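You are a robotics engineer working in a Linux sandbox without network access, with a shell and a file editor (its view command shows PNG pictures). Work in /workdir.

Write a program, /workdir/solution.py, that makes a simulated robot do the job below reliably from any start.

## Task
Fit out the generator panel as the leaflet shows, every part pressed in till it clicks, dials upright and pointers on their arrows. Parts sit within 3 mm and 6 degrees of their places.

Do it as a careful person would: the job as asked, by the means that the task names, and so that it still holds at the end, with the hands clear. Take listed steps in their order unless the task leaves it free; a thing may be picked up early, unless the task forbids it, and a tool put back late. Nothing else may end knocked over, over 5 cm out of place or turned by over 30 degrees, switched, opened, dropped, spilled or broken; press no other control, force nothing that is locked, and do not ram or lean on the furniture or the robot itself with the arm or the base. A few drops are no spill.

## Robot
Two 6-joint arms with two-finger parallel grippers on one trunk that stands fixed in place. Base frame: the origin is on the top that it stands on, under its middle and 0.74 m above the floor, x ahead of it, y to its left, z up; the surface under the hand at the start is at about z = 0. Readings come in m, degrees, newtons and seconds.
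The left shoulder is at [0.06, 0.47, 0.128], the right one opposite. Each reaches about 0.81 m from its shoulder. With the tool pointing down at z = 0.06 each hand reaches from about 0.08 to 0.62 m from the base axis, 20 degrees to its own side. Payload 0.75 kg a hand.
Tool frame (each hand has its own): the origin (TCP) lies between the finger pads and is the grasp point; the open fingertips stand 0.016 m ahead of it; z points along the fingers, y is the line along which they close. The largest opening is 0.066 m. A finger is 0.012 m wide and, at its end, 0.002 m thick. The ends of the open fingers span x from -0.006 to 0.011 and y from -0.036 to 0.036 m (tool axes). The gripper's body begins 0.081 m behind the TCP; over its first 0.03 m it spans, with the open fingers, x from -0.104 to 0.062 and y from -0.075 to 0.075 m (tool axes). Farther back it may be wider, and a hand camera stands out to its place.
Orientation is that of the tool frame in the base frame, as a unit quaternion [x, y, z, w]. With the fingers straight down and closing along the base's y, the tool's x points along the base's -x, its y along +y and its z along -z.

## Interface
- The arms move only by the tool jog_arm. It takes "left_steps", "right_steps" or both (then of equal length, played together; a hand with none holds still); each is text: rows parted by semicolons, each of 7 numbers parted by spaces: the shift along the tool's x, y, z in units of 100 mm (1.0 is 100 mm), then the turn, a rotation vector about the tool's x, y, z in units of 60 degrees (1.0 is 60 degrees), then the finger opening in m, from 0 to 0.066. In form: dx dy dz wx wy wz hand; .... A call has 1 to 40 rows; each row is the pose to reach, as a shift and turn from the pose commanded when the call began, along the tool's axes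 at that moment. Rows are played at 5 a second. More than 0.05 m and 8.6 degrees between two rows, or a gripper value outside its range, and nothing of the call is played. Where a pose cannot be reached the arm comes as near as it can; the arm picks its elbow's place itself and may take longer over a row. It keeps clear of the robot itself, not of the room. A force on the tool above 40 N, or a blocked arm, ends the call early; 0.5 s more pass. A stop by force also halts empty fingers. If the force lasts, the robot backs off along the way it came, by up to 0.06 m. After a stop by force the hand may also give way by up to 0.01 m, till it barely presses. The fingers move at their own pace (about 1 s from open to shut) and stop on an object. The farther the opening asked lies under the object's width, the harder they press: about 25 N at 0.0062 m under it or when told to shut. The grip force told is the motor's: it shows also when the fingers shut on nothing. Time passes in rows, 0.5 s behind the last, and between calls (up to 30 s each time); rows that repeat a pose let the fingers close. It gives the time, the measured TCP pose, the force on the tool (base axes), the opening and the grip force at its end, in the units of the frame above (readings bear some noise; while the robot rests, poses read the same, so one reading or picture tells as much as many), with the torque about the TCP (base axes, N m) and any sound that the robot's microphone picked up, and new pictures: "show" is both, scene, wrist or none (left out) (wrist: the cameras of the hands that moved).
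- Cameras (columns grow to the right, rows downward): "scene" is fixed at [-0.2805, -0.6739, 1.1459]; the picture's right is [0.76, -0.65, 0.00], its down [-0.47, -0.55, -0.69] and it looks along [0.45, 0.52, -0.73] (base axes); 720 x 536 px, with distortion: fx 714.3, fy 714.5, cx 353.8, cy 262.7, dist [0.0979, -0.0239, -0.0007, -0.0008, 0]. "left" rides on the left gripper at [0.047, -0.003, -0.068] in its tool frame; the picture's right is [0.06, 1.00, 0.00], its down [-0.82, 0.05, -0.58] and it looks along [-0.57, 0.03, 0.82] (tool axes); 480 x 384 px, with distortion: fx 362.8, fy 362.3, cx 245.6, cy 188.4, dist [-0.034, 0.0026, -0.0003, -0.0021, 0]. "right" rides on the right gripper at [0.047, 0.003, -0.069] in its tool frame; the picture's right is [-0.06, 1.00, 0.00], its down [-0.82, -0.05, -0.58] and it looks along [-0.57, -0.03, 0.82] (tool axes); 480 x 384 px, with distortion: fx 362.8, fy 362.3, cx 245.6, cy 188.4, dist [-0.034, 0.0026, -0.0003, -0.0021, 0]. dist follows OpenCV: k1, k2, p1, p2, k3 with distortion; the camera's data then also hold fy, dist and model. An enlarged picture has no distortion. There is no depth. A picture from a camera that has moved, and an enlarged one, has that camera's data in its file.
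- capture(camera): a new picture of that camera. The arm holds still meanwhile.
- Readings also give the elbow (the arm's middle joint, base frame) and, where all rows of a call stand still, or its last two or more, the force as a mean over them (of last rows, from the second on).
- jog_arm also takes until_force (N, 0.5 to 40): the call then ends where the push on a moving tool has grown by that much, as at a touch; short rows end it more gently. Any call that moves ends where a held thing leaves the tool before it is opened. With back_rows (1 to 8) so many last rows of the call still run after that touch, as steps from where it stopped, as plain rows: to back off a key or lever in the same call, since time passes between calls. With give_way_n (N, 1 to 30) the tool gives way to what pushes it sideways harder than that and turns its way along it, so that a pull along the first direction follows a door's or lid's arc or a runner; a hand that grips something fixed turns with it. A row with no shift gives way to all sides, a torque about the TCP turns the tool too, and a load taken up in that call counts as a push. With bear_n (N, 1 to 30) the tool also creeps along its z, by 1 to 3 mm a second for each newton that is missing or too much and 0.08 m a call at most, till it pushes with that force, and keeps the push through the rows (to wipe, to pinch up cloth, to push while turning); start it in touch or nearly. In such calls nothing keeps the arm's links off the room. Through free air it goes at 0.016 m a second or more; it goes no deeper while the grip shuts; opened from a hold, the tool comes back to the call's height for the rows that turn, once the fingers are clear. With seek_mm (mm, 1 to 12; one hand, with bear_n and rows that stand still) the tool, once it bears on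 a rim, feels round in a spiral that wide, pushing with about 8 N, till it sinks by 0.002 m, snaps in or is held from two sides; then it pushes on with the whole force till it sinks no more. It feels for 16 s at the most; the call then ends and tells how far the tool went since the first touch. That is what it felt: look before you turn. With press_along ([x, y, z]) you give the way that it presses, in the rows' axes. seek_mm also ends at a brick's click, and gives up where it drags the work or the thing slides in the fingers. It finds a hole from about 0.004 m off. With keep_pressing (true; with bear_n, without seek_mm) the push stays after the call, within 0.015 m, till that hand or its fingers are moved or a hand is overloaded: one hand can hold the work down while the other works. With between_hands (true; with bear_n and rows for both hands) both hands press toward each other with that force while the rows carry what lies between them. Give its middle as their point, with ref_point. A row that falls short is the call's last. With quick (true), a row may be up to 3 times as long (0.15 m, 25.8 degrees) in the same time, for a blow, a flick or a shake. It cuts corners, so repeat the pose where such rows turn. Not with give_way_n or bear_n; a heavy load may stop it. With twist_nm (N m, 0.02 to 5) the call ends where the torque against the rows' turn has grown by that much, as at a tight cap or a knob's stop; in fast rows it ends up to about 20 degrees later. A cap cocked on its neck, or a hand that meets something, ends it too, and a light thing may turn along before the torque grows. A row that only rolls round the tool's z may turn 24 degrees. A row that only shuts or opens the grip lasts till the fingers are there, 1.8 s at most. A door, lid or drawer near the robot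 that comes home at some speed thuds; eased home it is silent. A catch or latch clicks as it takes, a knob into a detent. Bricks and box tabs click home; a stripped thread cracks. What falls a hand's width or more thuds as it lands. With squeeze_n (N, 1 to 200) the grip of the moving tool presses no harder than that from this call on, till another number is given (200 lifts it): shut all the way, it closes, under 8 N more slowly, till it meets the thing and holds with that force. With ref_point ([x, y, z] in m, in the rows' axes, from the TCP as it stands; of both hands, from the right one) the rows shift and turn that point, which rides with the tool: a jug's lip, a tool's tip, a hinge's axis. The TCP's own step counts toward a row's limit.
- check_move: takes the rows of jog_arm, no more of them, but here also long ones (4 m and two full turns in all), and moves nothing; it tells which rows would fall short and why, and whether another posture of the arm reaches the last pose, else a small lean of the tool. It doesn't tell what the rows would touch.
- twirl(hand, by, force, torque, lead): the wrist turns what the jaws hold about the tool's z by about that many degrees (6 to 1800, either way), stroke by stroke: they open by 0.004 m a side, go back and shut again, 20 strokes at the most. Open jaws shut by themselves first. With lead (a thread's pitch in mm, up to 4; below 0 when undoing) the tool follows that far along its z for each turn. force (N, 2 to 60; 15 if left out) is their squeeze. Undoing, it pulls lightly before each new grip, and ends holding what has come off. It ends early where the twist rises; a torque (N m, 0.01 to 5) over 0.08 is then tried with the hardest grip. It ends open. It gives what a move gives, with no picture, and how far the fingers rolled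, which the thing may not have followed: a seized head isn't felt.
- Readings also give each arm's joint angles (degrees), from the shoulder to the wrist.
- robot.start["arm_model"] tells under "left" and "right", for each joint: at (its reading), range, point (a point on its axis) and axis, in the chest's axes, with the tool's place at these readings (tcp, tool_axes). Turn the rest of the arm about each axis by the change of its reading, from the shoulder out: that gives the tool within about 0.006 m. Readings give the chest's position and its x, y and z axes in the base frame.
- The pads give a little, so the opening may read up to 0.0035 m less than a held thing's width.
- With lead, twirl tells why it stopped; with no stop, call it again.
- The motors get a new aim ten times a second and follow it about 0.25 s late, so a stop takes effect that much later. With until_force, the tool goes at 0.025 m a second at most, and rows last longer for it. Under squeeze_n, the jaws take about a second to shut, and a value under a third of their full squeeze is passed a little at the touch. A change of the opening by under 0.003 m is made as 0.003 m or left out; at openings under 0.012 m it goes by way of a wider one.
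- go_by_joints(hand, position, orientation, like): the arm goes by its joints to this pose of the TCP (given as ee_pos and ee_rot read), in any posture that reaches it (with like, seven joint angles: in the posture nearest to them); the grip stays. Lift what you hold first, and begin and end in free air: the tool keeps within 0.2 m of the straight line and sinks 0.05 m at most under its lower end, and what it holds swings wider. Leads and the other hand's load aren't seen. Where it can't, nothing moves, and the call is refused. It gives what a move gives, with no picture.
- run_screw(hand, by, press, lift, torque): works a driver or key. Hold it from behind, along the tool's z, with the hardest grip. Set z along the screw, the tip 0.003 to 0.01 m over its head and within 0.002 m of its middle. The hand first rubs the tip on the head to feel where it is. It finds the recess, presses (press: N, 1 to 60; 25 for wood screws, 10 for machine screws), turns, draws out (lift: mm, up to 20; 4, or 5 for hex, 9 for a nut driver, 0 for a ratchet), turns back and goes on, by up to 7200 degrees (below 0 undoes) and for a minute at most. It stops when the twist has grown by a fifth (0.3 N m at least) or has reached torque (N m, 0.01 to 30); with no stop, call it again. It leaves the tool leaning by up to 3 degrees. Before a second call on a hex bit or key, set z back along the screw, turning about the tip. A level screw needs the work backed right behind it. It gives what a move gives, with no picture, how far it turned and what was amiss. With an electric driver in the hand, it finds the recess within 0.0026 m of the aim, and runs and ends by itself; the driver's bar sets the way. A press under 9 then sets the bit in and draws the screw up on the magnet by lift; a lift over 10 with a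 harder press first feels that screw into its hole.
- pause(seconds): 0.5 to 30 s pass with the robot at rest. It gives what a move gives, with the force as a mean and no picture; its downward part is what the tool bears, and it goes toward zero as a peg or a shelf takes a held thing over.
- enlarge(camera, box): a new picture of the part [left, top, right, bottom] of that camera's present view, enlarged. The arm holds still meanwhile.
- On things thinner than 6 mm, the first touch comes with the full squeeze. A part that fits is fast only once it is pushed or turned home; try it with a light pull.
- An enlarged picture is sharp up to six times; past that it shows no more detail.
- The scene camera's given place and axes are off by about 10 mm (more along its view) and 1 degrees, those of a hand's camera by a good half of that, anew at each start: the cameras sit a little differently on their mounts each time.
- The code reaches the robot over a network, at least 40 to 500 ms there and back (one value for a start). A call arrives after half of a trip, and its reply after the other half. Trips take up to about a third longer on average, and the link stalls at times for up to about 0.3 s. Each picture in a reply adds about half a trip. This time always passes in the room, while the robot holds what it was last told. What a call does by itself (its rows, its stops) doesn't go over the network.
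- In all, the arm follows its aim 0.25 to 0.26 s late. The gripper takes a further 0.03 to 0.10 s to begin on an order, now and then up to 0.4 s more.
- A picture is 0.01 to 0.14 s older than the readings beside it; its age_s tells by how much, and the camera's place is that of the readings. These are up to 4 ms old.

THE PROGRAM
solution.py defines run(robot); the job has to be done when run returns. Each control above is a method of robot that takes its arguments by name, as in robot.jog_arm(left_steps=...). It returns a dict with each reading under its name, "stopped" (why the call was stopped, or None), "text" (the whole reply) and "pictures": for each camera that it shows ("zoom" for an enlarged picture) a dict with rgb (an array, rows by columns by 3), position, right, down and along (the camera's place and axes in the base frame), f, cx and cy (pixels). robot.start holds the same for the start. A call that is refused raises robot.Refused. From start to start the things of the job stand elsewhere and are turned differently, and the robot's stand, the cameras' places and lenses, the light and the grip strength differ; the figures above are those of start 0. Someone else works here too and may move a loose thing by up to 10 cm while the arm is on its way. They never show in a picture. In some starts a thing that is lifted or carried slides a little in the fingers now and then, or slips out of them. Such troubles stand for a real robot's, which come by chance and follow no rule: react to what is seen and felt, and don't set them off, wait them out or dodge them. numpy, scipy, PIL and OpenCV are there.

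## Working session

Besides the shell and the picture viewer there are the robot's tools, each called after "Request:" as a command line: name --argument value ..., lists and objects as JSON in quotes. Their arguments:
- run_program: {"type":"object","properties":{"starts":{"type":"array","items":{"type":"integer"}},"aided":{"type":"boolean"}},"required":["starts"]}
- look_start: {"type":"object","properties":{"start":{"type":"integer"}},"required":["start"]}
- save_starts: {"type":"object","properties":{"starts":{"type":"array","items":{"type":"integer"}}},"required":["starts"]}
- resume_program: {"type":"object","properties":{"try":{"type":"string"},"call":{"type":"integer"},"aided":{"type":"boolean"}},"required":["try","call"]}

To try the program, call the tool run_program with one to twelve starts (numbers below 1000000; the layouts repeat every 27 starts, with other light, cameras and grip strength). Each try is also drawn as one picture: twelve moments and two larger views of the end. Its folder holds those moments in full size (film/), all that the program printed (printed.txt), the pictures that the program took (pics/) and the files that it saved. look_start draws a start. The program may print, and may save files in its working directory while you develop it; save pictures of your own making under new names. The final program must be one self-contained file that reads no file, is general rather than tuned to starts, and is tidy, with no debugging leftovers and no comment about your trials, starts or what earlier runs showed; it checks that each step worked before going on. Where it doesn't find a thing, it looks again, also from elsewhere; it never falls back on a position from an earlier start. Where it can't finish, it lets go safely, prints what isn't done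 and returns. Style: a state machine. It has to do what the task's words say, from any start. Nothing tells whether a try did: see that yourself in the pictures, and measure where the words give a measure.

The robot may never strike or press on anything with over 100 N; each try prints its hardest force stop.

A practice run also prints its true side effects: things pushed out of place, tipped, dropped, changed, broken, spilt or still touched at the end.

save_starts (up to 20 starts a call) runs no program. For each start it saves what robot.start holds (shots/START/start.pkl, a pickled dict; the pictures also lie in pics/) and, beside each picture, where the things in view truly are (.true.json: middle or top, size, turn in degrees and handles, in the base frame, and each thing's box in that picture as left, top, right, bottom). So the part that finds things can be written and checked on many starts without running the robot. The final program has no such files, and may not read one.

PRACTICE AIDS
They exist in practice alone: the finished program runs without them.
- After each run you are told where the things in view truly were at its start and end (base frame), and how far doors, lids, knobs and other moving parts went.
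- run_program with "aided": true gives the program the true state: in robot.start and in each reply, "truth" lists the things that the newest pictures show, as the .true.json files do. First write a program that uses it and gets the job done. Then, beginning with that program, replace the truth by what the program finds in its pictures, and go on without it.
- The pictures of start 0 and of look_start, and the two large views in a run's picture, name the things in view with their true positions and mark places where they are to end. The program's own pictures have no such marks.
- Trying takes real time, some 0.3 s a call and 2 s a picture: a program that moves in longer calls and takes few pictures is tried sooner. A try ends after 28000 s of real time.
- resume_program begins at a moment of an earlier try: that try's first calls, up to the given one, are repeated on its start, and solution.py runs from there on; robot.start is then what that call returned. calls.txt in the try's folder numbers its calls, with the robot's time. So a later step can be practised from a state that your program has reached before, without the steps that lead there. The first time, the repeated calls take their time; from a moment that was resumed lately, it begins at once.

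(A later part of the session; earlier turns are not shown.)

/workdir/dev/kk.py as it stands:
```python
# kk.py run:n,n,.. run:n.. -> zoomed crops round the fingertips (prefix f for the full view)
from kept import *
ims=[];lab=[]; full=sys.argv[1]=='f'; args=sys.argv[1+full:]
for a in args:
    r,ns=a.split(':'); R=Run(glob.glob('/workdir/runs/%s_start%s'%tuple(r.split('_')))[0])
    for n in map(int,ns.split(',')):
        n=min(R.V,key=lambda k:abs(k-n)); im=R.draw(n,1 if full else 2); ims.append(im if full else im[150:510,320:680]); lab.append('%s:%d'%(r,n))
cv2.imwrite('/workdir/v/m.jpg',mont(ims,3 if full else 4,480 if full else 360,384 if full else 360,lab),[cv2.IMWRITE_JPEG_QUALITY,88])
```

```bash
cd /workdir; cat src/c_view.py
```

```text
from b_shapes import *  # build: drop


# ------------------------------------------------------------------ pictures

# How many pixels far an edge is looked for, round by round, when a body is fitted to a picture.
WIDE_SEARCH = (14, 10, 7, 5, 4, 3, 2, 2)


def camera_pose(picture):
    axes = np.c_[picture['right'], picture['down'], picture['along']]
    return frame(picture['position'], Rotation.from_matrix(axes).as_matrix())


def sample(image, pixels, border=cv2.BORDER_REPLICATE):
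    """The image's values at pixels, an array of any shape with column and row last."""
    flat = np.clip(pixels.reshape(-1, 2), -1e4, 1e4).astype(np.float32)
    padded = np.zeros((len(flat) // 512 + 1, 512, 2), np.float32)
    padded.reshape(-1, 2)[:len(flat)] = flat
    values = cv2.remap(image, padded, None, cv2.INTER_LINEAR, borderMode=border)
    return values.reshape(-1, *image.shape[2:])[:len(flat)].reshape(
        pixels.shape[:-1] + image.shape[2:])


def disc(size):
    return cv2.getStructuringElement(cv2.MORPH_ELLIPSE, (size, size))


def opened(mask, size):
    """The mask without the bits into which no box of this size fits."""
    return cv2.morphologyEx(np.uint8(mask), cv2.MORPH_OPEN, np.ones(np.broadcast_to(size, 2)))


class View:
    """A picture without distortion, and the pose of the camera that took it."""

    def __init__(self, picture, pose):
        self.pose, self.focal = pose, picture['f']
        self.centre = np.array([picture['cx'], picture['cy']])
        self.rgb = cv2.GaussianBlur(picture['rgb'].astype(np.float32), (0, 0), .7)
        self.clear = np.ones(self.rgb.shape[:2], np.float32)
        across, down = (cv2.Sobel(self.rgb, -1, *order, scale=1 / 8) for order in ((1, 0), (0, 1)))
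        xx, yy, xy = (across * across).mean(2), (down * down).mean(2), (across * down).mean(2)
        scale = .7 * (xx + yy + cv2.GaussianBlur(xx + yy, (0, 0), 2.5)) + 5
        self.grain = cv2.GaussianBlur(np.dstack([xx - yy, 2 * xy]) / scale[..., None], (0, 0), .7)

    @property
    def eye(self):
        return self.pose[:3, 3]

    def project(self, points):
        local = (points - self.eye) @ self.pose[:3, :3]
        return local[..., :2] / np.maximum(local[..., 2:], MM) * self.focal + self.centre

    def rays(self, pixels):
        flat = (pixels - self.centre) / self.focal
        return np.concatenate([flat, np.ones_like(flat[..., :1])], -1) @ self.pose[:3, :3].T

    def meet(self, pixels, height):
        """Where the lines of sight through these pixels come down to the height."""
        rays = self.rays(pixels)
        return self.eye + rays * (height - self.eye[2]) / np.minimum(rays[..., 2:], -1e-3)

    def sees(self, pixels):
        return sample(self.clear, pixels, cv2.BORDER_CONSTANT) > .99

    def hull(self, points):
        """A mask of what the convex body round these points covers."""
        mask = np.zeros(self.clear.shape, np.uint8)
        pixels = np.clip(self.project(points), -3e3, 3e3).round().astype(np.int32)
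        return cv2.fillConvexPoly(mask, cv2.convexHull(pixels), 1)

    def cover(self, points, margin=4):
        """Leave out what the convex body round these points hides."""
        self.clear[cv2.dilate(self.hull(points), np.ones((2 * margin + 1,) * 2)) > 0] = 0

    def trace(self, body, pose):
        """The body's visible edges: their points, their pixels and the pixels' normals."""
        points, tangents = body.edges(carry(inverse(pose), self.eye)[0])
        points = carry(pose, points)
        pixels = self.project(points)
        along = unit(self.project(points + .1 * MM * tangents @ pose[:3, :3].T) - pixels)
        seen = self.sees(pixels)
        return points[seen], pixels[seen], along[seen, ::-1] * (1, -1)

    def agreement(self, pixels, normals):
        """How plainly the picture has an edge with these normals at these pixels (-1 to 1)."""
        wanted = np.stack([normals[..., 0] ** 2 - normals[..., 1] ** 2, 2 * normals.prod(-1)], -1)
        return (sample(self.grain, pixels, cv2.BORDER_CONSTANT) * wanted).sum(-1)

    def best_shift(self, body, poses, reach):
        """Of these like poses and the shifts in pixels, those at which the body's edges fit best.

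        Gives how well they fit (0 to 1), the pose and the shift.
        """
        points, tangents = body.edges(carry(inverse(poses[len(poses) // 2]), self.eye)[0])
        pixels = self.project(carry(poses, points))
        along = unit(self.project(carry(poses, points + .1 * MM * tangents)) - pixels)
        seen = self.sees(pixels)
        normals = along[..., ::-1] * (1, -1) * seen[..., None]
        steps = [np.arange(-far, far + 1, 1 + np.min(reach) // 12) for far in np.broadcast_to(reach, 2)]
        shifts = np.stack(np.meshgrid(*steps), -1).reshape(-1, 2)
        scores = self.agreement(pixels + shifts[:, None, None], normals).sum(2) / (seen.sum(1) + 5)
        shift, pose = np.unravel_index(scores.argmax(), scores.shape)
        return scores.max(), poses[pose], shifts[shift]

    def shifted(self, pose, point, shift):
        """The pose moved across the view so that its point shows so many pixels farther on."""
        return frame(self.pose[:3, :2] @ shift * ((point - self.eye) @ self.pose[:3, 2]) / self.focal) @ pose

    def edge_offsets(self, pixels, normals, reach):
        """How far along its normal the picture's edge lies from each pixel, where there is one."""
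        steps = np.arange(-reach - 1, reach + 1.1, .5)
        lines = pixels[:, None] + steps[:, None] * normals[:, None]
        aside = normals[:, None, ::-1] * (1, -1)
        colours = sum(sample(self.rgb, lines + k * aside) for k in (-1.5, 0, 1.5)) / 3
        slope = length(colours[:, 2:] - colours[:, :-2]) / np.sqrt(3)
        left, middle, right = slope[:, :-2], slope[:, 1:-1], slope[:, 2:]
        peaks = (middle >= left) & (middle > right) & (middle > 1.5)
        appeal = peaks * np.sqrt(middle) * np.exp(-(steps[2:-2] / reach) ** 2)
        best = np.arange(len(pixels)), appeal.argmax(1)
        bend = np.minimum(left[best] - 2 * middle[best] + right[best], -1e-6)
        return steps[2:-2][best[1]] + (left[best] - right[best]) / (4 * bend), peaks[best]

    def fit(self, body, start, doubt, reaches=(4, 3, 2, 2), axes=np.eye(3), prior=None):
        """Move the body so that its edges lie on the picture's.

        `doubt` tells how far the prior pose may be off: three shifts and three turns along
        the axes. Gives the pose, its information matrix and the share of edges found.
        """
        spread = np.kron(np.eye(2), axes) / doubt
        belief, prior, pose = spread @ spread.T, start if prior is None else prior, start
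        information, share = belief, 0.
        for reach in reaches:
            points, pixels, normals = self.trace(body, pose)
            if len(points) < 12:
                return pose, belief, 0.
            offsets, found = self.edge_offsets(pixels, normals, reach)
            pull = np.stack([((self.project(points + step) - pixels) * normals).sum(1)
                             for step in np.eye(3) * 1e-5], 1) / 1e-5
            jacobian = np.c_[pull, np.cross(points - pose[:3, 3], pull)]
            change = np.zeros(6)
            for scale in np.geomspace(reach, reach / 4, 5):
                weights = 2 * found / (1 + ((offsets - jacobian @ change) / scale) ** 2) ** 2
                information = (jacobian.T * weights) @ jacobian + belief
                change = np.linalg.solve(information, jacobian.T @ (weights * offsets)
                                         + belief @ change_to(prior, pose))
            pose = nudged(pose, change)
            share = np.mean(found & (np.abs(offsets - jacobian @ change) < 1))
        return pose, information, share


def doubt(shift_mm, turn_degrees):
    return np.r_[np.broadcast_to(shift_mm, 3) * MM, np.broadcast_to(turn_degrees, 3) * DEG]


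class Imprint:
    """The edges that a held part shows just after the grip; they tell if it slides later on."""

    def __init__(self, view, solid, pose):
        points, pixels, normals = view.trace(solid, pose)
        offsets, found = view.edge_offsets(pixels, normals, 2)
        pixels = pixels + offsets[:, None] * normals
        found &= view.agreement(pixels, normals) > .3
        points = view.eye + view.rays(pixels) * ((points - view.eye) @ view.pose[:3, 2:3])
        along = normals[:, ::-1] * (1, -1) @ view.pose[:3, :2].T
        self.marks = carry(inverse(pose), points[found]), along[found] @ pose[:3, :3]

    def edges(self, _eye):
        return self.marks

    def follow(self, view, tool, hold, pivot):
        """The part's pose in the tool frame now, and the share of the edges that bear it out."""
        def fit(start):
            pose, _, share = view.fit(self, start, doubt((1, .5, 1), (.5, 1.5, .5)), (3, 2, 2), tool[:3, :3])
            return inverse(tool) @ pose, share

        fits = [fit(tool @ hold)]
        if fits[0][1] < .8:
            toward = unit(carry(tool, pivot)[0] - view.eye)
            slides = frame(np.arange(-9, 10, 3)[:, None] * MM * toward)
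            for angle in np.arange(-28, 29, 4) * DEG:
                poses = slides @ tool @ frame(pivot, turn(1, angle)) @ frame(-pivot) @ hold
                _, pose, shift = view.best_shift(self, poses, (4, 44))
                fits.append(fit(view.shifted(pose, carry(tool, pivot)[0], shift)))
        return max(fits, key=lambda entry: entry[1] + .15 * (entry is fits[0]))


def find_fingers(view, opening):
    """The tool's pose from the outline of its fingers, in a view that stands in the tool frame."""
    fingers, tries = Fingers(opening), []
    for depth in np.arange(-20, 21, 2.5) * MM:
        score, pose, shift = view.best_shift(fingers, frame(depth * view.pose[None, :3, 2]), 46)
        tip = carry(pose, Fingers.RIM[2] * (1, 0, 1))[0]
        tries.append((score, view.shifted(pose, tip, shift)))
    fits = [view.fit(fingers, pose, doubt(15, 1.5), (14, 10, 6, 4, 3, 2, 2))
            for _, pose in sorted(tries, key=lambda entry: -entry[0])[:5]]
    return max(fits, key=lambda fit: fit[2])


def lattice(half, cell):
    """A level grid of places that reaches so far along x and y."""
    x, y = (np.arange(-count, count + 1) * cell for count in np.round(half / cell).astype(int))
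    return np.stack(np.broadcast_arrays(x, y[:, None], 0.), -1)


def match(view, sketch, cell, guess, span, turns):
    """The pose near the guess at which the picture looks most like the sketch, and how much."""
    grid = lattice((np.array(sketch.shape[1::-1]) // 2 + np.ceil(span / cell)) * cell, cell)
    best = 0, guess, 0.
    for angle in turns:
        pose = guess @ frame(axes=turn(2, angle))
        pixels = view.project(grid @ pose[:3, :3].T + pose[:3, 3])
        flat, seen = sample(view.rgb, pixels), view.sees(pixels)
        if not seen.any():
            continue
        flat[~seen] = flat[seen].mean(0)
        likeness = np.maximum(cv2.matchTemplate(flat, sketch, cv2.TM_CCOEFF_NORMED), 0)
        _, score, _, corner = cv2.minMaxLoc(cv2.matchTemplate(flat, sketch, cv2.TM_CCOEFF)
                                            * np.sqrt(likeness))
        if score > best[0]:
            shift = (np.array(corner) - (np.array(likeness.shape[::-1]) - 1) / 2) * cell
            best = score, pose @ frame((*shift, 0)), likeness[corner[::-1]]
    return best[1:]


def match_panel(view, panel, guess, span, turns):
    sketch = cv2.GaussianBlur(panel.sketch(lattice(PANEL_HALF + 15 * MM, 3 * MM)), (0, 0), .8)
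    return match(view, sketch, 3 * MM, guess, span, turns)[0]
```

```bash
cd /workdir; cat src/d_parts.py
```

```text
from c_view import *  # build: drop


# --------------------------------------------------------------------- parts

class Face:
    """The marks on a part's top that tell which way it points, drawn so far from its middle."""

    def __init__(self, paint, half):
        self.cell = half * MM / 36
        fine = paint(lattice(np.full(2, 36 * self.cell), self.cell / 3) / MM)
        self.sketch = cv2.GaussianBlur(fine.astype(np.float32), (0, 0), 2.5)[::3, ::3].copy()

    def read(self, view, top, span, steps):
        """The angle by which the marks are turned from this pose, and how plainly they show."""
        pose = top
        for reach, step in steps:
            pose, likeness = match(view, self.sketch, self.cell, pose, span,
                                   np.arange(-reach, reach + step / 2, step) * DEG)
        return bearing(pose[:3, 0] @ top[:3, :3]), likeness


def dial(radius, green_to, red_from):
    """A dial whose scale has this radius in mm; its green and red arcs part at these degrees."""
    def paint(places):
        away = places[..., :2] / radius + (0, .15)
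        out, angle = length(away), (bearing(away) / DEG + 90) % 360 - 90
        tick = 200 - 220 / 6 * np.clip(np.round((200 - angle) * 6 / 220), 0, 6)
        colours = np.full(places.shape, PAINTS['white'])
        colours[(out > .87) & (out < .985) & (angle < 90) & (angle > green_to)] = PAINTS['green']
        colours[(out > .87) & (out < .985) & (angle < red_from) & (angle > -20)] = PAINTS['red']
        lines = (out * np.abs(angle - tick) * DEG < .024) & (out < 1) & ((out > .77) | (tick == 200))
        colours[lines | (out < .146)] = PAINTS['black']
        return colours
    return Face(paint, 16)


def pointer(body, stripe):
    def paint(places):
        marked = (np.abs(places[..., :1]) < 1.2) & (places[..., 1:2] > 0)
        return np.where(marked, PAINTS[stripe], PAINTS[body])
    return Face(paint, 8.5)


class Kind:
    """A kind of part. Its z axis points out of the panel, its y axis up a dial or along a pointer.

    In mm: `pinch` is the height at which it is held; `mouth` and `seat` are the heights of its
    foot over the panel as it enters and when it is home. `tilts` are the degrees at which it
    can rest, the usual one first, and `face` is given where it has to point the right way.
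    """

    def __init__(self, name, solid, pinch, mouth, seat, tilts, face=None):
        self.name, self.solid, self.face = name, solid, face
        self.pinch, self.mouth, self.seat = np.array([0, 0, pinch * MM]), mouth * MM, seat * MM
        self.tilts, self.lying = np.array(tilts) * DEG, sorted(tilts)[1]
        self.middle = np.array([0, 0, solid.height / 2])
        self.width = 2 * np.interp(pinch * MM + np.arange(-4, 5) * MM, solid.z, solid.r).max()
        self.attitudes = np.array([turn(2, azimuth) @ turn(1, tilt) for tilt in self.tilts
                                   for azimuth in self.azimuths(tilt)])

    def azimuths(self, tilt):
        """The turns on the table that tell apart how the part looks at this tilt."""
        if 0 < tilt < np.pi:
            return np.arange(0, 360, 20) * DEG
        return np.arange(0, 90, 10 if self.solid.square else 90) * DEG

    def odds(self, poses):
        """A discount on poses in which the part is not at its usual tilt."""
        rise = poses[..., 2, 2]
        return np.select([np.abs(rise - np.cos(self.tilts[0])) < .1, rise > .99], [1, .9], .65)

    def oriented(self, view, pose, steps=((180, 12), (8, 2))):
        """The pose turned as the part's face shows it, and how plainly that shows."""
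        angle, likeness = self.face.read(view, pose @ frame(2 * self.middle), 1.2 * MM, steps)
        return pose @ frame(axes=turn(2, self.squared(angle))), likeness

    def squared(self, angle):
        """The nearest turn about its axis that leaves the part's shape as it is."""
        return np.round(angle / (np.pi / 2)) * np.pi / 2 if self.solid.square else angle

    def resting(self, place, axes):
        """Poses with these axes that have the middle over the place and the lowest point on it."""
        lowest = (self.solid.rims[0] @ axes[..., 2, :, None]).min((-1, -2))
        return frame(place - axes @ self.middle * (1, 1, 0) - lowest[..., None] * UP, axes)


def lens(paint):
    solid = Solid((0, 14.1, paint), (18.5, 14.1, paint), (26.2, 12.5, paint), (29, 0, paint))
    return Kind(f'{paint} lens', solid, 14, 10, .5, (0, 90, 170))


def button(paint):
    solid = Solid((0, 10.85, paint), (19.7, 10.85, paint), (19.7, 14.5, 'steel'), (24.2, 14.5, 'steel'),
                  (24.2, 13.5, 'steel'), (32.1, 13.5, paint), (33, 0, paint))
    return Kind(f'{paint} button', solid, 27.5, 0, -20, (83, 0, 180))


def knob(paint, stripe):
    solid = Solid(*((z, r, paint) for z, r in ((0, 14.5), (1.5, 14.5), (1.5, 12.1), (16.9, 12.1),
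                                               (18.2, 11.1), (18.2, 0))))
    return Kind(f'{paint} knob', solid, 11, 14, 0, (0, 97, 180), pointer(paint, stripe))


METER = Kind('speed meter', Solid(
    (0, 21.9, 'black'), (28.3, 21.9, 'black'), (28.3, 23.8, 'black'), (38.5, 23.8, 'black'),
    (39.3, 20.6, 'black'), (39.3, 0, 'white'), square=True), 35.5, 0, -28, (0, 86, 180), dial(16.4, 22, 15))
GAUGE = Kind('oil gauge', Solid(
    (0, 22.6, 'steel'), (27.7, 22.6, 'steel'), (27.7, 26, 'steel'), (38.2, 26, 'steel'),
    (39.1, 22.2, 'steel'), (39.1, 0, 'white')), 35, 0, -28, (0, 83, 180), dial(17.8, 38, 30))
BUZZER = Kind('buzzer', Solid(
    (0, 11, 'black'), (19.4, 11, 'black'), (19.4, 15, 'black'), (31.5, 15, 'black'),
    *((33.2, r, 'steel') for r in (11.8, 9.95, 7.75, 5.9, 3.7, 0))), 27.5, 0, -20, (0, 85, 180))
MUSHROOM = Kind('mushroom button', Solid(
    (0, 10.9, 'black'), (19.9, 10.9, 'black'), (19.9, 14.4, 'black'), (32.7, 14.4, 'black'),
    (32.7, 19.9, 'red'), (42.8, 19.9, 'red'), (48, 0, 'red')), 36, 0, -20, (0, 75, 170))
BULB = Kind('bulb', Solid(
    (0, 5.5, 'steel'), (1, 6.3, 'steel'), (11.75, 6.5, 'steel'), (22.25, 6.5, 'white'), (23.65, 4.1, 'white'),
    (24, 0, 'yellow')), 18.5, 10, 0, (90, 0, 180))

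# The leaflet's steps in their order: each part with its place on the panel, in mm.
KIT = [*zip((METER, GAUGE, BUZZER, MUSHROOM), (hole[:2] for hole in HOLES)),
       *((BULB, (x, LAMP_ROW)) for x in COLUMNS),
       *zip(map(lens, ('white', 'green', 'orange', 'red')), ((x, LAMP_ROW) for x in COLUMNS)),
       *zip(map(button, ('blue', 'green', 'red', 'yellow')), (hole[:2] for hole in HOLES[4:])),
       *zip((knob('black', 'white'), knob('grey', 'red')), SHAFTS)]


# ------------------------------------------------------------- finding parts

# How far a paint may differ: in its tint, and in the logarithm of its brightness down and up.
LEEWAY = {'table': (.05, .4, .25), 'shade': (.05, .25, .3), 'panel': (.06, .35, .25),
          'black': (.15, 9, .5), 'grey': (.08, .35, .3), 'steel': (.15, .7, 9),
          'white': (.09, .22, 9)}
BRIGHT_LEEWAY = (.13, .7, .45)
LIKELY, SURE = .2, .3


@functools.cache
def paint_table():
    """How much every colour, in steps of 4, looks like each paint."""
    def split(colours):
        top = colours.max(-1, keepdims=True) + 10
        return (colours + 10) / top, np.log(top[..., 0])

    tints, levels = split(np.moveaxis(np.mgrid[2:256:4, 2:256:4, 2:256:4], 0, -1).astype(np.float32))
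    likeness = []
    for paint, colour in PAINTS.items():
        (tint, level), (off, down, up) = split(np.array(colour)), LEEWAY.get(paint, BRIGHT_LEEWAY)
        misfit = ((length(tints - tint) / off) ** 2
                  + ((levels - level) / np.where(levels < level, down, up)) ** 2)
        likeness.append((255 * np.exp(-misfit / 2)).astype(np.uint8))
    return np.stack(likeness, -1)


class Sighting:
    """A part at rest somewhere, and how well a picture bore that out (0 to 1)."""

    def __init__(self, kind, pose, score):
        self.kind, self.pose, self.score = kind, pose, score
        self.middle = carry(pose, kind.middle)[0]
        self.outline = carry(pose, kind.solid.rims[0])

    def overlaps(self, other, margin=0.):
        return length(self.middle - other.middle) < .46 * (self.kind.width + other.kind.width) + margin

    def agrees_with(self, other):
        return (self.kind is other.kind and length(self.middle - other.middle) < 8 * MM
                and self.pose[:3, 2] @ other.pose[:3, 2] > np.cos(30 * DEG))


class Finder:
    """Finds parts in one view; `table` is the table's colour as that camera shows it."""

    def __init__(self, view, table, panel):
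        self.view, self.panel = view, panel
        colours = view.rgb * np.float32(PAINTS['table'] / table)
        blurred = cv2.GaussianBlur(colours, (0, 0), 1.2)
        slope = np.hypot(cv2.Sobel(blurred, -1, 1, 0), cv2.Sobel(blurred, -1, 0, 1)).max(2) / 8
        lit, shaded, top = (self.liken(blurred)[..., PAINT_NUMBER[paint]] > 40
                            for paint in ('table', 'shade', 'panel'))
        on_panel = view.hull(carry(panel.pose, panel.corners))
        lit, smooth = np.where(on_panel, top, lit), (slope < 2.2) * view.clear
        plain = opened(smooth * lit, 7) | opened(smooth * (lit | (shaded > on_panel)), 15)
        patches = cv2.connectedComponents(plain, connectivity=4)[1]
        sizes = np.bincount(patches.ravel(), lit.ravel())
        self.bare = plain * (sizes > (45 * MM * view.focal / view.eye[2]) ** 2)[patches]
        self.ground = (lit | top * cv2.dilate(view.hull(panel.box()), disc(9))
                       | shaded * cv2.dilate(self.bare, disc(9))).astype(np.float32)
        self.likeness = self.liken(colours)
        self.likeness[self.bare > 0] //= 3
        for points in [carry(panel.pose, rim) for rim in panel.rims] + panel.bodies():
            self.likeness[view.hull(points) > 0] //= 2

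    @staticmethod
    def liken(colours):
        return paint_table()[tuple(np.moveaxis(np.clip(colours // 4, 0, 63).astype(int), -1, 0))]

    def skin(self, kind, poses):
        """The patches of the part at these poses, and the area of each that shows."""
        toward = (self.view.eye - carry(poses, kind.middle)) @ poses[..., :3, :3]
        return carry(poses, kind.solid.skin[0]), kind.solid.areas[(toward[..., 0, :] @ OUTLOOKS.T).argmax(-1)]

    def paint_score(self, kind, poses):
        """How well each paint that should show does show."""
        points, areas = self.skin(kind, poses)
        pixels, paints = self.view.project(points), kind.solid.skin[2]
        seen = areas * self.view.sees(pixels)
        column, row = np.moveaxis(np.clip(pixels + .5, 0, np.array(self.ground.shape[::-1]) - 1).astype(int), -1, 0)
        members = paints[:, None] == np.unique(paints)
        totals = seen @ members + 1e-12
        means = (seen * self.likeness[row, column, paints] / 255) @ members / totals
        weights = totals ** .7 / (totals ** .7).sum(-1, keepdims=True)
        return ((means + .03) ** weights).prod(-1) * np.minimum(1, seen.sum(-1) / areas.sum(-1) + .2) ** 2

    def free_share(self, pixels):
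        """The share of bare table or panel at these pixels."""
        seen = self.view.sees(pixels)
        return sample(self.ground, pixels)[seen].sum() / (seen.sum() + 1)

    def score(self, kind, pose):
        """The product of how well the paints, the edges and the surroundings bear the part out."""
        _, pixels, normals = self.view.trace(kind.solid, pose)
        hull = cv2.convexHull(self.view.project(carry(pose, kind.solid.rims[0])).astype(np.float32))[:, 0]
        outer = np.array([cv2.pointPolygonTest(hull, pixel, True) < 1 for pixel in pixels.tolist()])
        if outer.sum() < 8:
            return 0.
        edges = np.average(self.view.agreement(pixels, normals), weights=1 + 2 * outer)
        halo = pixels[outer] + unit(pixels[outer] - hull.mean(0)) * (
            3 * MM * self.view.focal / length(pose[:3, 3] - self.view.eye))
        in_view = min(1, self.view.sees(hull).mean() + .15)
        return (np.sqrt(self.paint_score(kind, pose)) * edges * (.2 + .8 * self.free_share(halo))
                * in_view * kind.odds(pose))

    def settle(self, kind, pose):
        """Slide and turn the part on its ground till it lies where the picture shows it."""
        turns = kind.solid.square or abs(pose[2, 2]) < .999
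        pivot = carry(pose, kind.pinch)[0]
        swung = frame(pivot, turn(2, np.arange(-30, 31, 5) * DEG if turns else [0])) @ frame(-pivot) @ pose
        reach = int(np.clip(4.5 * MM * self.view.focal / length(pivot - self.view.eye), 4, 11))
        _, pose, shift = self.view.best_shift(kind.solid, swung, reach)
        pose = frame(self.view.meet(self.view.project(pivot) + shift, pivot[2]) - pivot) @ pose
        pose = self.view.fit(kind.solid, pose, doubt((4, 4, .5), (.01, .01, 4 if turns else .01)), (2, 2, 2))[0]
        score = self.score(kind, pose)
        if kind.face and pose[2, 2] > .99 and score > LIKELY:
            pose, likeness = kind.oriented(self.view, pose)
            score *= min(1, .3 + likeness)
        return Sighting(kind, pose, score)

    def blobs(self):
        """Patches of one paint, or of anything but table: the paint's numbers, middle and area."""
        masks = [(list(PAINT_NUMBER.values()), self.bare == 0)]
        masks += [([PAINT_NUMBER[paint]], self.likeness[..., PAINT_NUMBER[paint]] > 90)
                  for paint in ('black', 'white', 'red', 'orange', 'yellow', 'green', 'blue')]
        bridge = 2 * int(5 * MM * self.view.focal / self.view.eye[2]) + 1
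        for paints, mask in masks:
            mask = cv2.morphologyEx(opened(mask * self.view.clear, 3), cv2.MORPH_CLOSE, disc(bridge))
            for contour in cv2.findContours(mask, cv2.RETR_LIST, cv2.CHAIN_APPROX_SIMPLE)[0]:
                moments = cv2.moments(contour)
                if moments['m00'] > 25 and cv2.contourArea(contour, True) < 0:
                    yield paints, np.array([moments['m10'], moments['m01']]) / moments['m00'], moments['m00']

    def guesses(self, kind, paints, pixel, area, ground):
        """Poses at which the part's patches of these paints would make the blob, with their scores."""
        poses = kind.resting(self.view.meet(pixel, ground + kind.middle[2]) * (1, 1, 0) + ground * UP, kind.attitudes)
        points, areas = self.skin(kind, poses)
        areas = areas * np.isin(kind.solid.skin[2], paints) + 1e-12
        middles = np.einsum('np,npk->nk', areas, points) / areas.sum(1)[:, None]
        poses = frame(self.view.meet(pixel, middles[:, 2:]) - middles) @ poses
        ratio = np.maximum(areas.sum(1) / area, area / areas.sum(1))
        scores = self.paint_score(kind, poses) / np.sqrt(ratio) * np.sqrt(kind.odds(poses))
        return zip(scores, itertools.repeat(kind), poses)

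    def find(self, kinds, expected=()):
        """Sightings of these kinds, on the table or on the panel; rivals for one thing included."""
        found = [self.settle(part.kind, part.pose) for part in expected
                 if part.kind in kinds and self.view.sees(self.view.project(part.middle))]
        for paints, pixel, size in self.blobs():
            ground = PANEL_TOP * self.panel.covers(self.view.meet(pixel, PANEL_TOP + 10 * MM))
            scale = length(self.view.meet(pixel, ground + 15 * MM) - self.view.eye) / self.view.focal
            area = size * scale ** 2 / length(self.view.rays(pixel)) ** 3
            ring = pixel + circle(24)[:, :2] * (np.sqrt(area / np.pi) + 12 * MM) / scale
            if not (6 * MM) ** 2 < area < (80 * MM) ** 2 or self.free_share(ring) < .3:
                continue
            guesses = [guess for kind in kinds if np.isin(kind.solid.skin[2], paints).any()
                       for guess in self.guesses(kind, paints, pixel, area, ground)]
            tried = []
            for score, kind, pose in sorted(guesses, key=lambda guess: -guess[0]):
                if score < .25 or len(tried) == 5:
                    break
                if not any(kind is other and pose[:3, 2] @ axis > .8 for other, axis in tried):
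                    tried.append((kind, pose[:3, 2]))
                    found.append(self.settle(kind, pose))
        found = best_of(sighting for sighting in found if sighting.score > LIKELY)
        return [part for rank, part in enumerate(found) if not any(
            self.hidden(part, better.outline) and not better.overlaps(part) for better in found[:rank])]

    def hidden(self, part, points):
        """Whether the part's middle shows within the convex body round the points."""
        return sample(self.view.hull(points), self.view.project(part.middle)) > 0

    def doubt_of(self, part):
        """The factor by which to lower the score of an earlier sighting that was not repeated."""
        pixels = self.view.project(part.outline)
        if sample(self.bare, pixels, cv2.BORDER_CONSTANT).mean() > .8:
            return 0
        in_view = self.view.sees(pixels).all() and unit(self.view.eye - part.middle)[2] > .8
        return .8 if in_view and not self.hidden(part, self.panel.box()) else 1


def best_of(sightings):
    """The best sighting of each kind at each place."""
    kept = []
    for sighting in sorted(sightings, key=lambda sighting: -sighting.score):
        if not any(other.kind is sighting.kind and other.overlaps(sighting) for other in kept):
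            kept.append(sighting)
    return kept


def share_out(sightings, kinds):
    """The sightings that together best account for these parts, with one part to a thing."""
    things = []
    for sighting in sorted(sightings, key=lambda sighting: -sighting.score):
        rivals = next((rivals for rivals in things if rivals[0].overlaps(sighting)), None)
        if rivals is None:
            things.append(rivals := [])
        rivals.append(sighting)
    table = [[next((rival for rival in rivals if rival.kind is kind), None) for rivals in things]
             for kind in kinds]
    gains = np.array([[entry.score ** 2 if entry else 0 for entry in row] for row in table])
    pairs = zip(*linear_sum_assignment(gains.reshape(len(kinds), len(things)), maximize=True))
    return [table[row][column] for row, column in pairs if table[row][column]]
```

```bash
cd /workdir/dev; python3 kk.py 031_26:311,316,326,335,2499,2502,2507,2528
```

```text
(no output)
```

View /workdir/v/m.jpg

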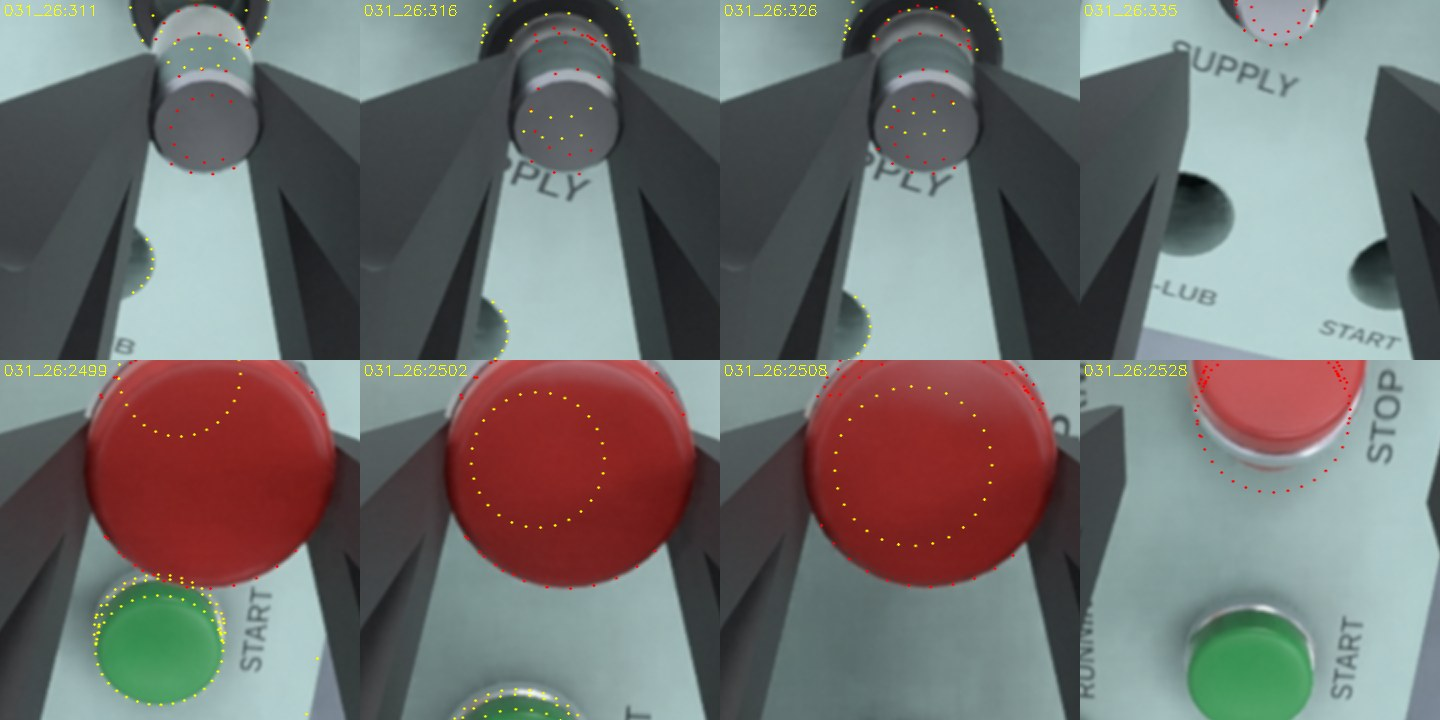

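```bash
cd /workdir/dev; sed -n '/^\[2489 /,/^\[2530 /p' ../runs/031_start26/log.txt | cut -c1-150; python3 kk.py f 031_26:335,2494,2497,2499,2502,2508,2519,2528,717
```

```text
(no output)
```

View /workdir/v/m.jpg

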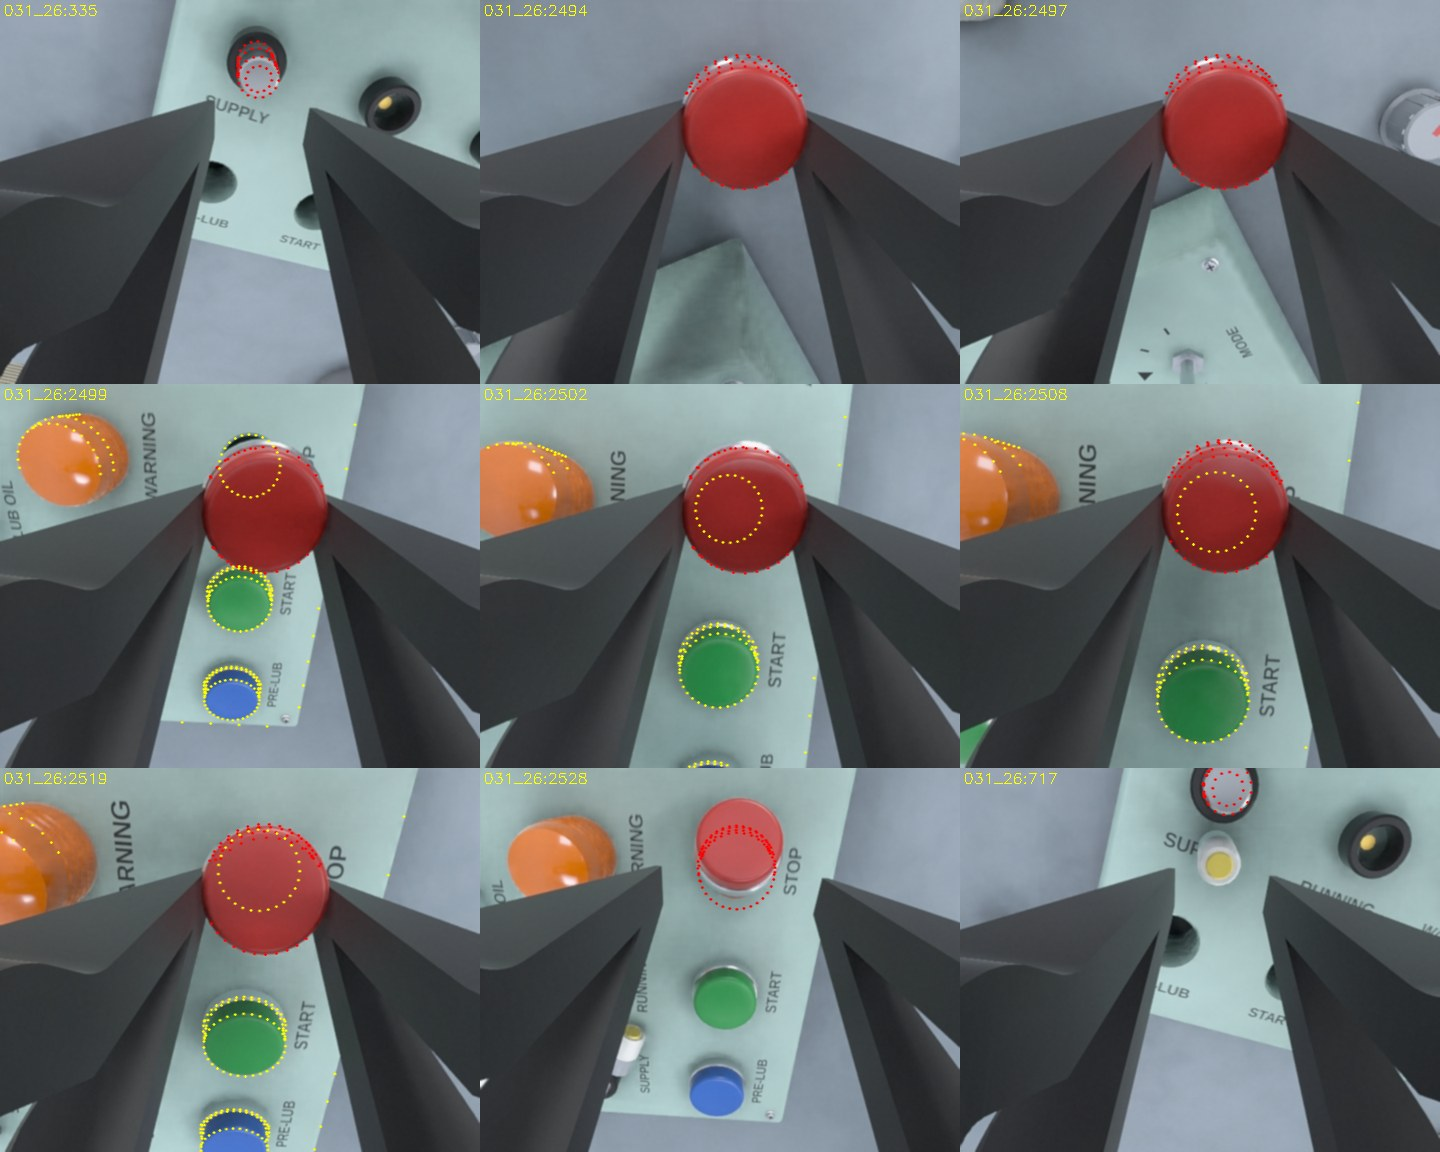

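```bash
cd /workdir/dev; awk '/^\[262 /{f=1} /^\[304 /{f=0} f' ../runs/031_start26/log.txt | cut -c1-170; grep -n "study.*bulb" ../runs/031_start26/log.txt | head -12 | cut -c1-200; python3 kk.py f 031_26:264,266,270,276,285,292,294,301,304
```

```text
[262 480s] verify True paint 0.36 share 0.92 [ 0.18 -0.43 -1.53 -0.57 -0.09  0.  ]
[262 480s] == choose bulb cpu 49
[262 480s] == examine bulb cpu 49
[266 492s] study left [('green lens', 0.58, 1.0), ('black knob', 0.55, 1.0), ('bulb', 0.33, -0.0)]
[269 498s] study left [('red lens', 0.63, 1.0), ('yellow button', 0.44, 0.1), ('bulb', 0.32, 0.0)]
[269 498s] == pick bulb cpu 51
[269 498s] leg bulb [328. 379.   6.] 0.0 left lean -50 roll 0 w 13+16 gap 14.7 [0.38 0.39 0.  ] [0. 0. 1.]
[272 506s] confirm share 0.67 paint 0.15 [ 0.53 -0.39 -0.27 -0.01  0.    0.2 ]
[276 511s] at grasp [1.55 1.25 0.39 0.27 0.02 0.2 ]
[277 512s] at grasp [ 1.37  0.86  1.    0.35 -0.11  0.17]
[279 514s] grip share 0.53 [ 0.09 -0.14  0.3   0.1  -0.09  0.32] opening 11.5
[282 518s] == set_down bulb cpu 52
[290 530s] at landing [-0.06  1.13  0.24  0.38  0.01 -0.04] tilt 0.4
[293 535s] == pick bulb cpu 52
[293 535s] leg bulb [380. 387.  12.] 1.0 left lean -0 roll 0 w 13+16 gap 24.0 None [0. 0. 1.]
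[295 539s] confirm share 0.59 paint 0.28 [-0.74  0.33 -0.01  0.    0.01 -0.  ]
[299 544s] at grasp [ 0.08 -0.25 -0.19 -0.09 -0.09  0.01]
[301 545s] grip share 0.65 [-0.31  0.2   0.8  -0.06 -0.01  0.  ] opening 11.8
17:[37 75s] study right [('mushroom button', 0.79, 1.0), ('white lens', 0.75, 1.0), ('oil gauge', 0.5, 1.0), ('red button', 0.45, 0.1), ('bulb', 0.36, 0.0)]
20:[44 92s] study left [('green lens', 0.54, 1.0), ('buzzer', 0.5, 1.0), ('red lens', 0.47, 1.0), ('black knob', 0.44, 1.0), ('green button', 0.42, 0.1), ('bulb', 0.32, 0.0), ('yellow button', 0.27, 0
21:[46 96s] study left [('speed meter', 0.51, 1.0), ('red lens', 0.5, 1.0), ('yellow button', 0.38, 0.1), ('bulb', 0.33, 0.0), ('orange lens', 0.31, 1.0)]
22:[48 102s] study left [('green button', 0.38, 0.1), ('bulb', 0.28, -0.0)]
26:[57 121s] study left [('grey knob', 0.38, 1.0), ('bulb', 0.31, -1.0)]
30:[70 155s] study left [('red lens', 0.51, 1.0), ('yellow button', 0.47, 0.1), ('bulb', 0.38, 0.0), ('bulb', 0.31, 0.0)]
34:[79 173s] study left [('yellow button', 0.47, 0.1), ('bulb', 0.37, 0.0)]
38:[88 194s] study left [('buzzer', 0.51, 1.0), ('red lens', 0.49, 1.0), ('yellow button', 0.38, 0.1), ('bulb', 0.28, 0.0)]
39:[90 200s] study left [('orange lens', 0.5, 1.0), ('yellow button', 0.37, 0.1), ('bulb', 0.3, 0.0)]
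40:[92 204s] study left [('mushroom button', 0.82, 1.0), ('white lens', 0.71, 1.0), ('grey knob', 0.38, 1.0), ('bulb', 0.29, 0.0)]
118:[196 383s] study left [('red lens', 0.61, 1.0), ('buzzer', 0.59, 1.0), ('bulb', 0.44, 0.0)]
174:[266 492s] study left [('green lens', 0.58, 1.0), ('black knob', 0.55, 1.0), ('bulb', 0.33, -0.0)]
```

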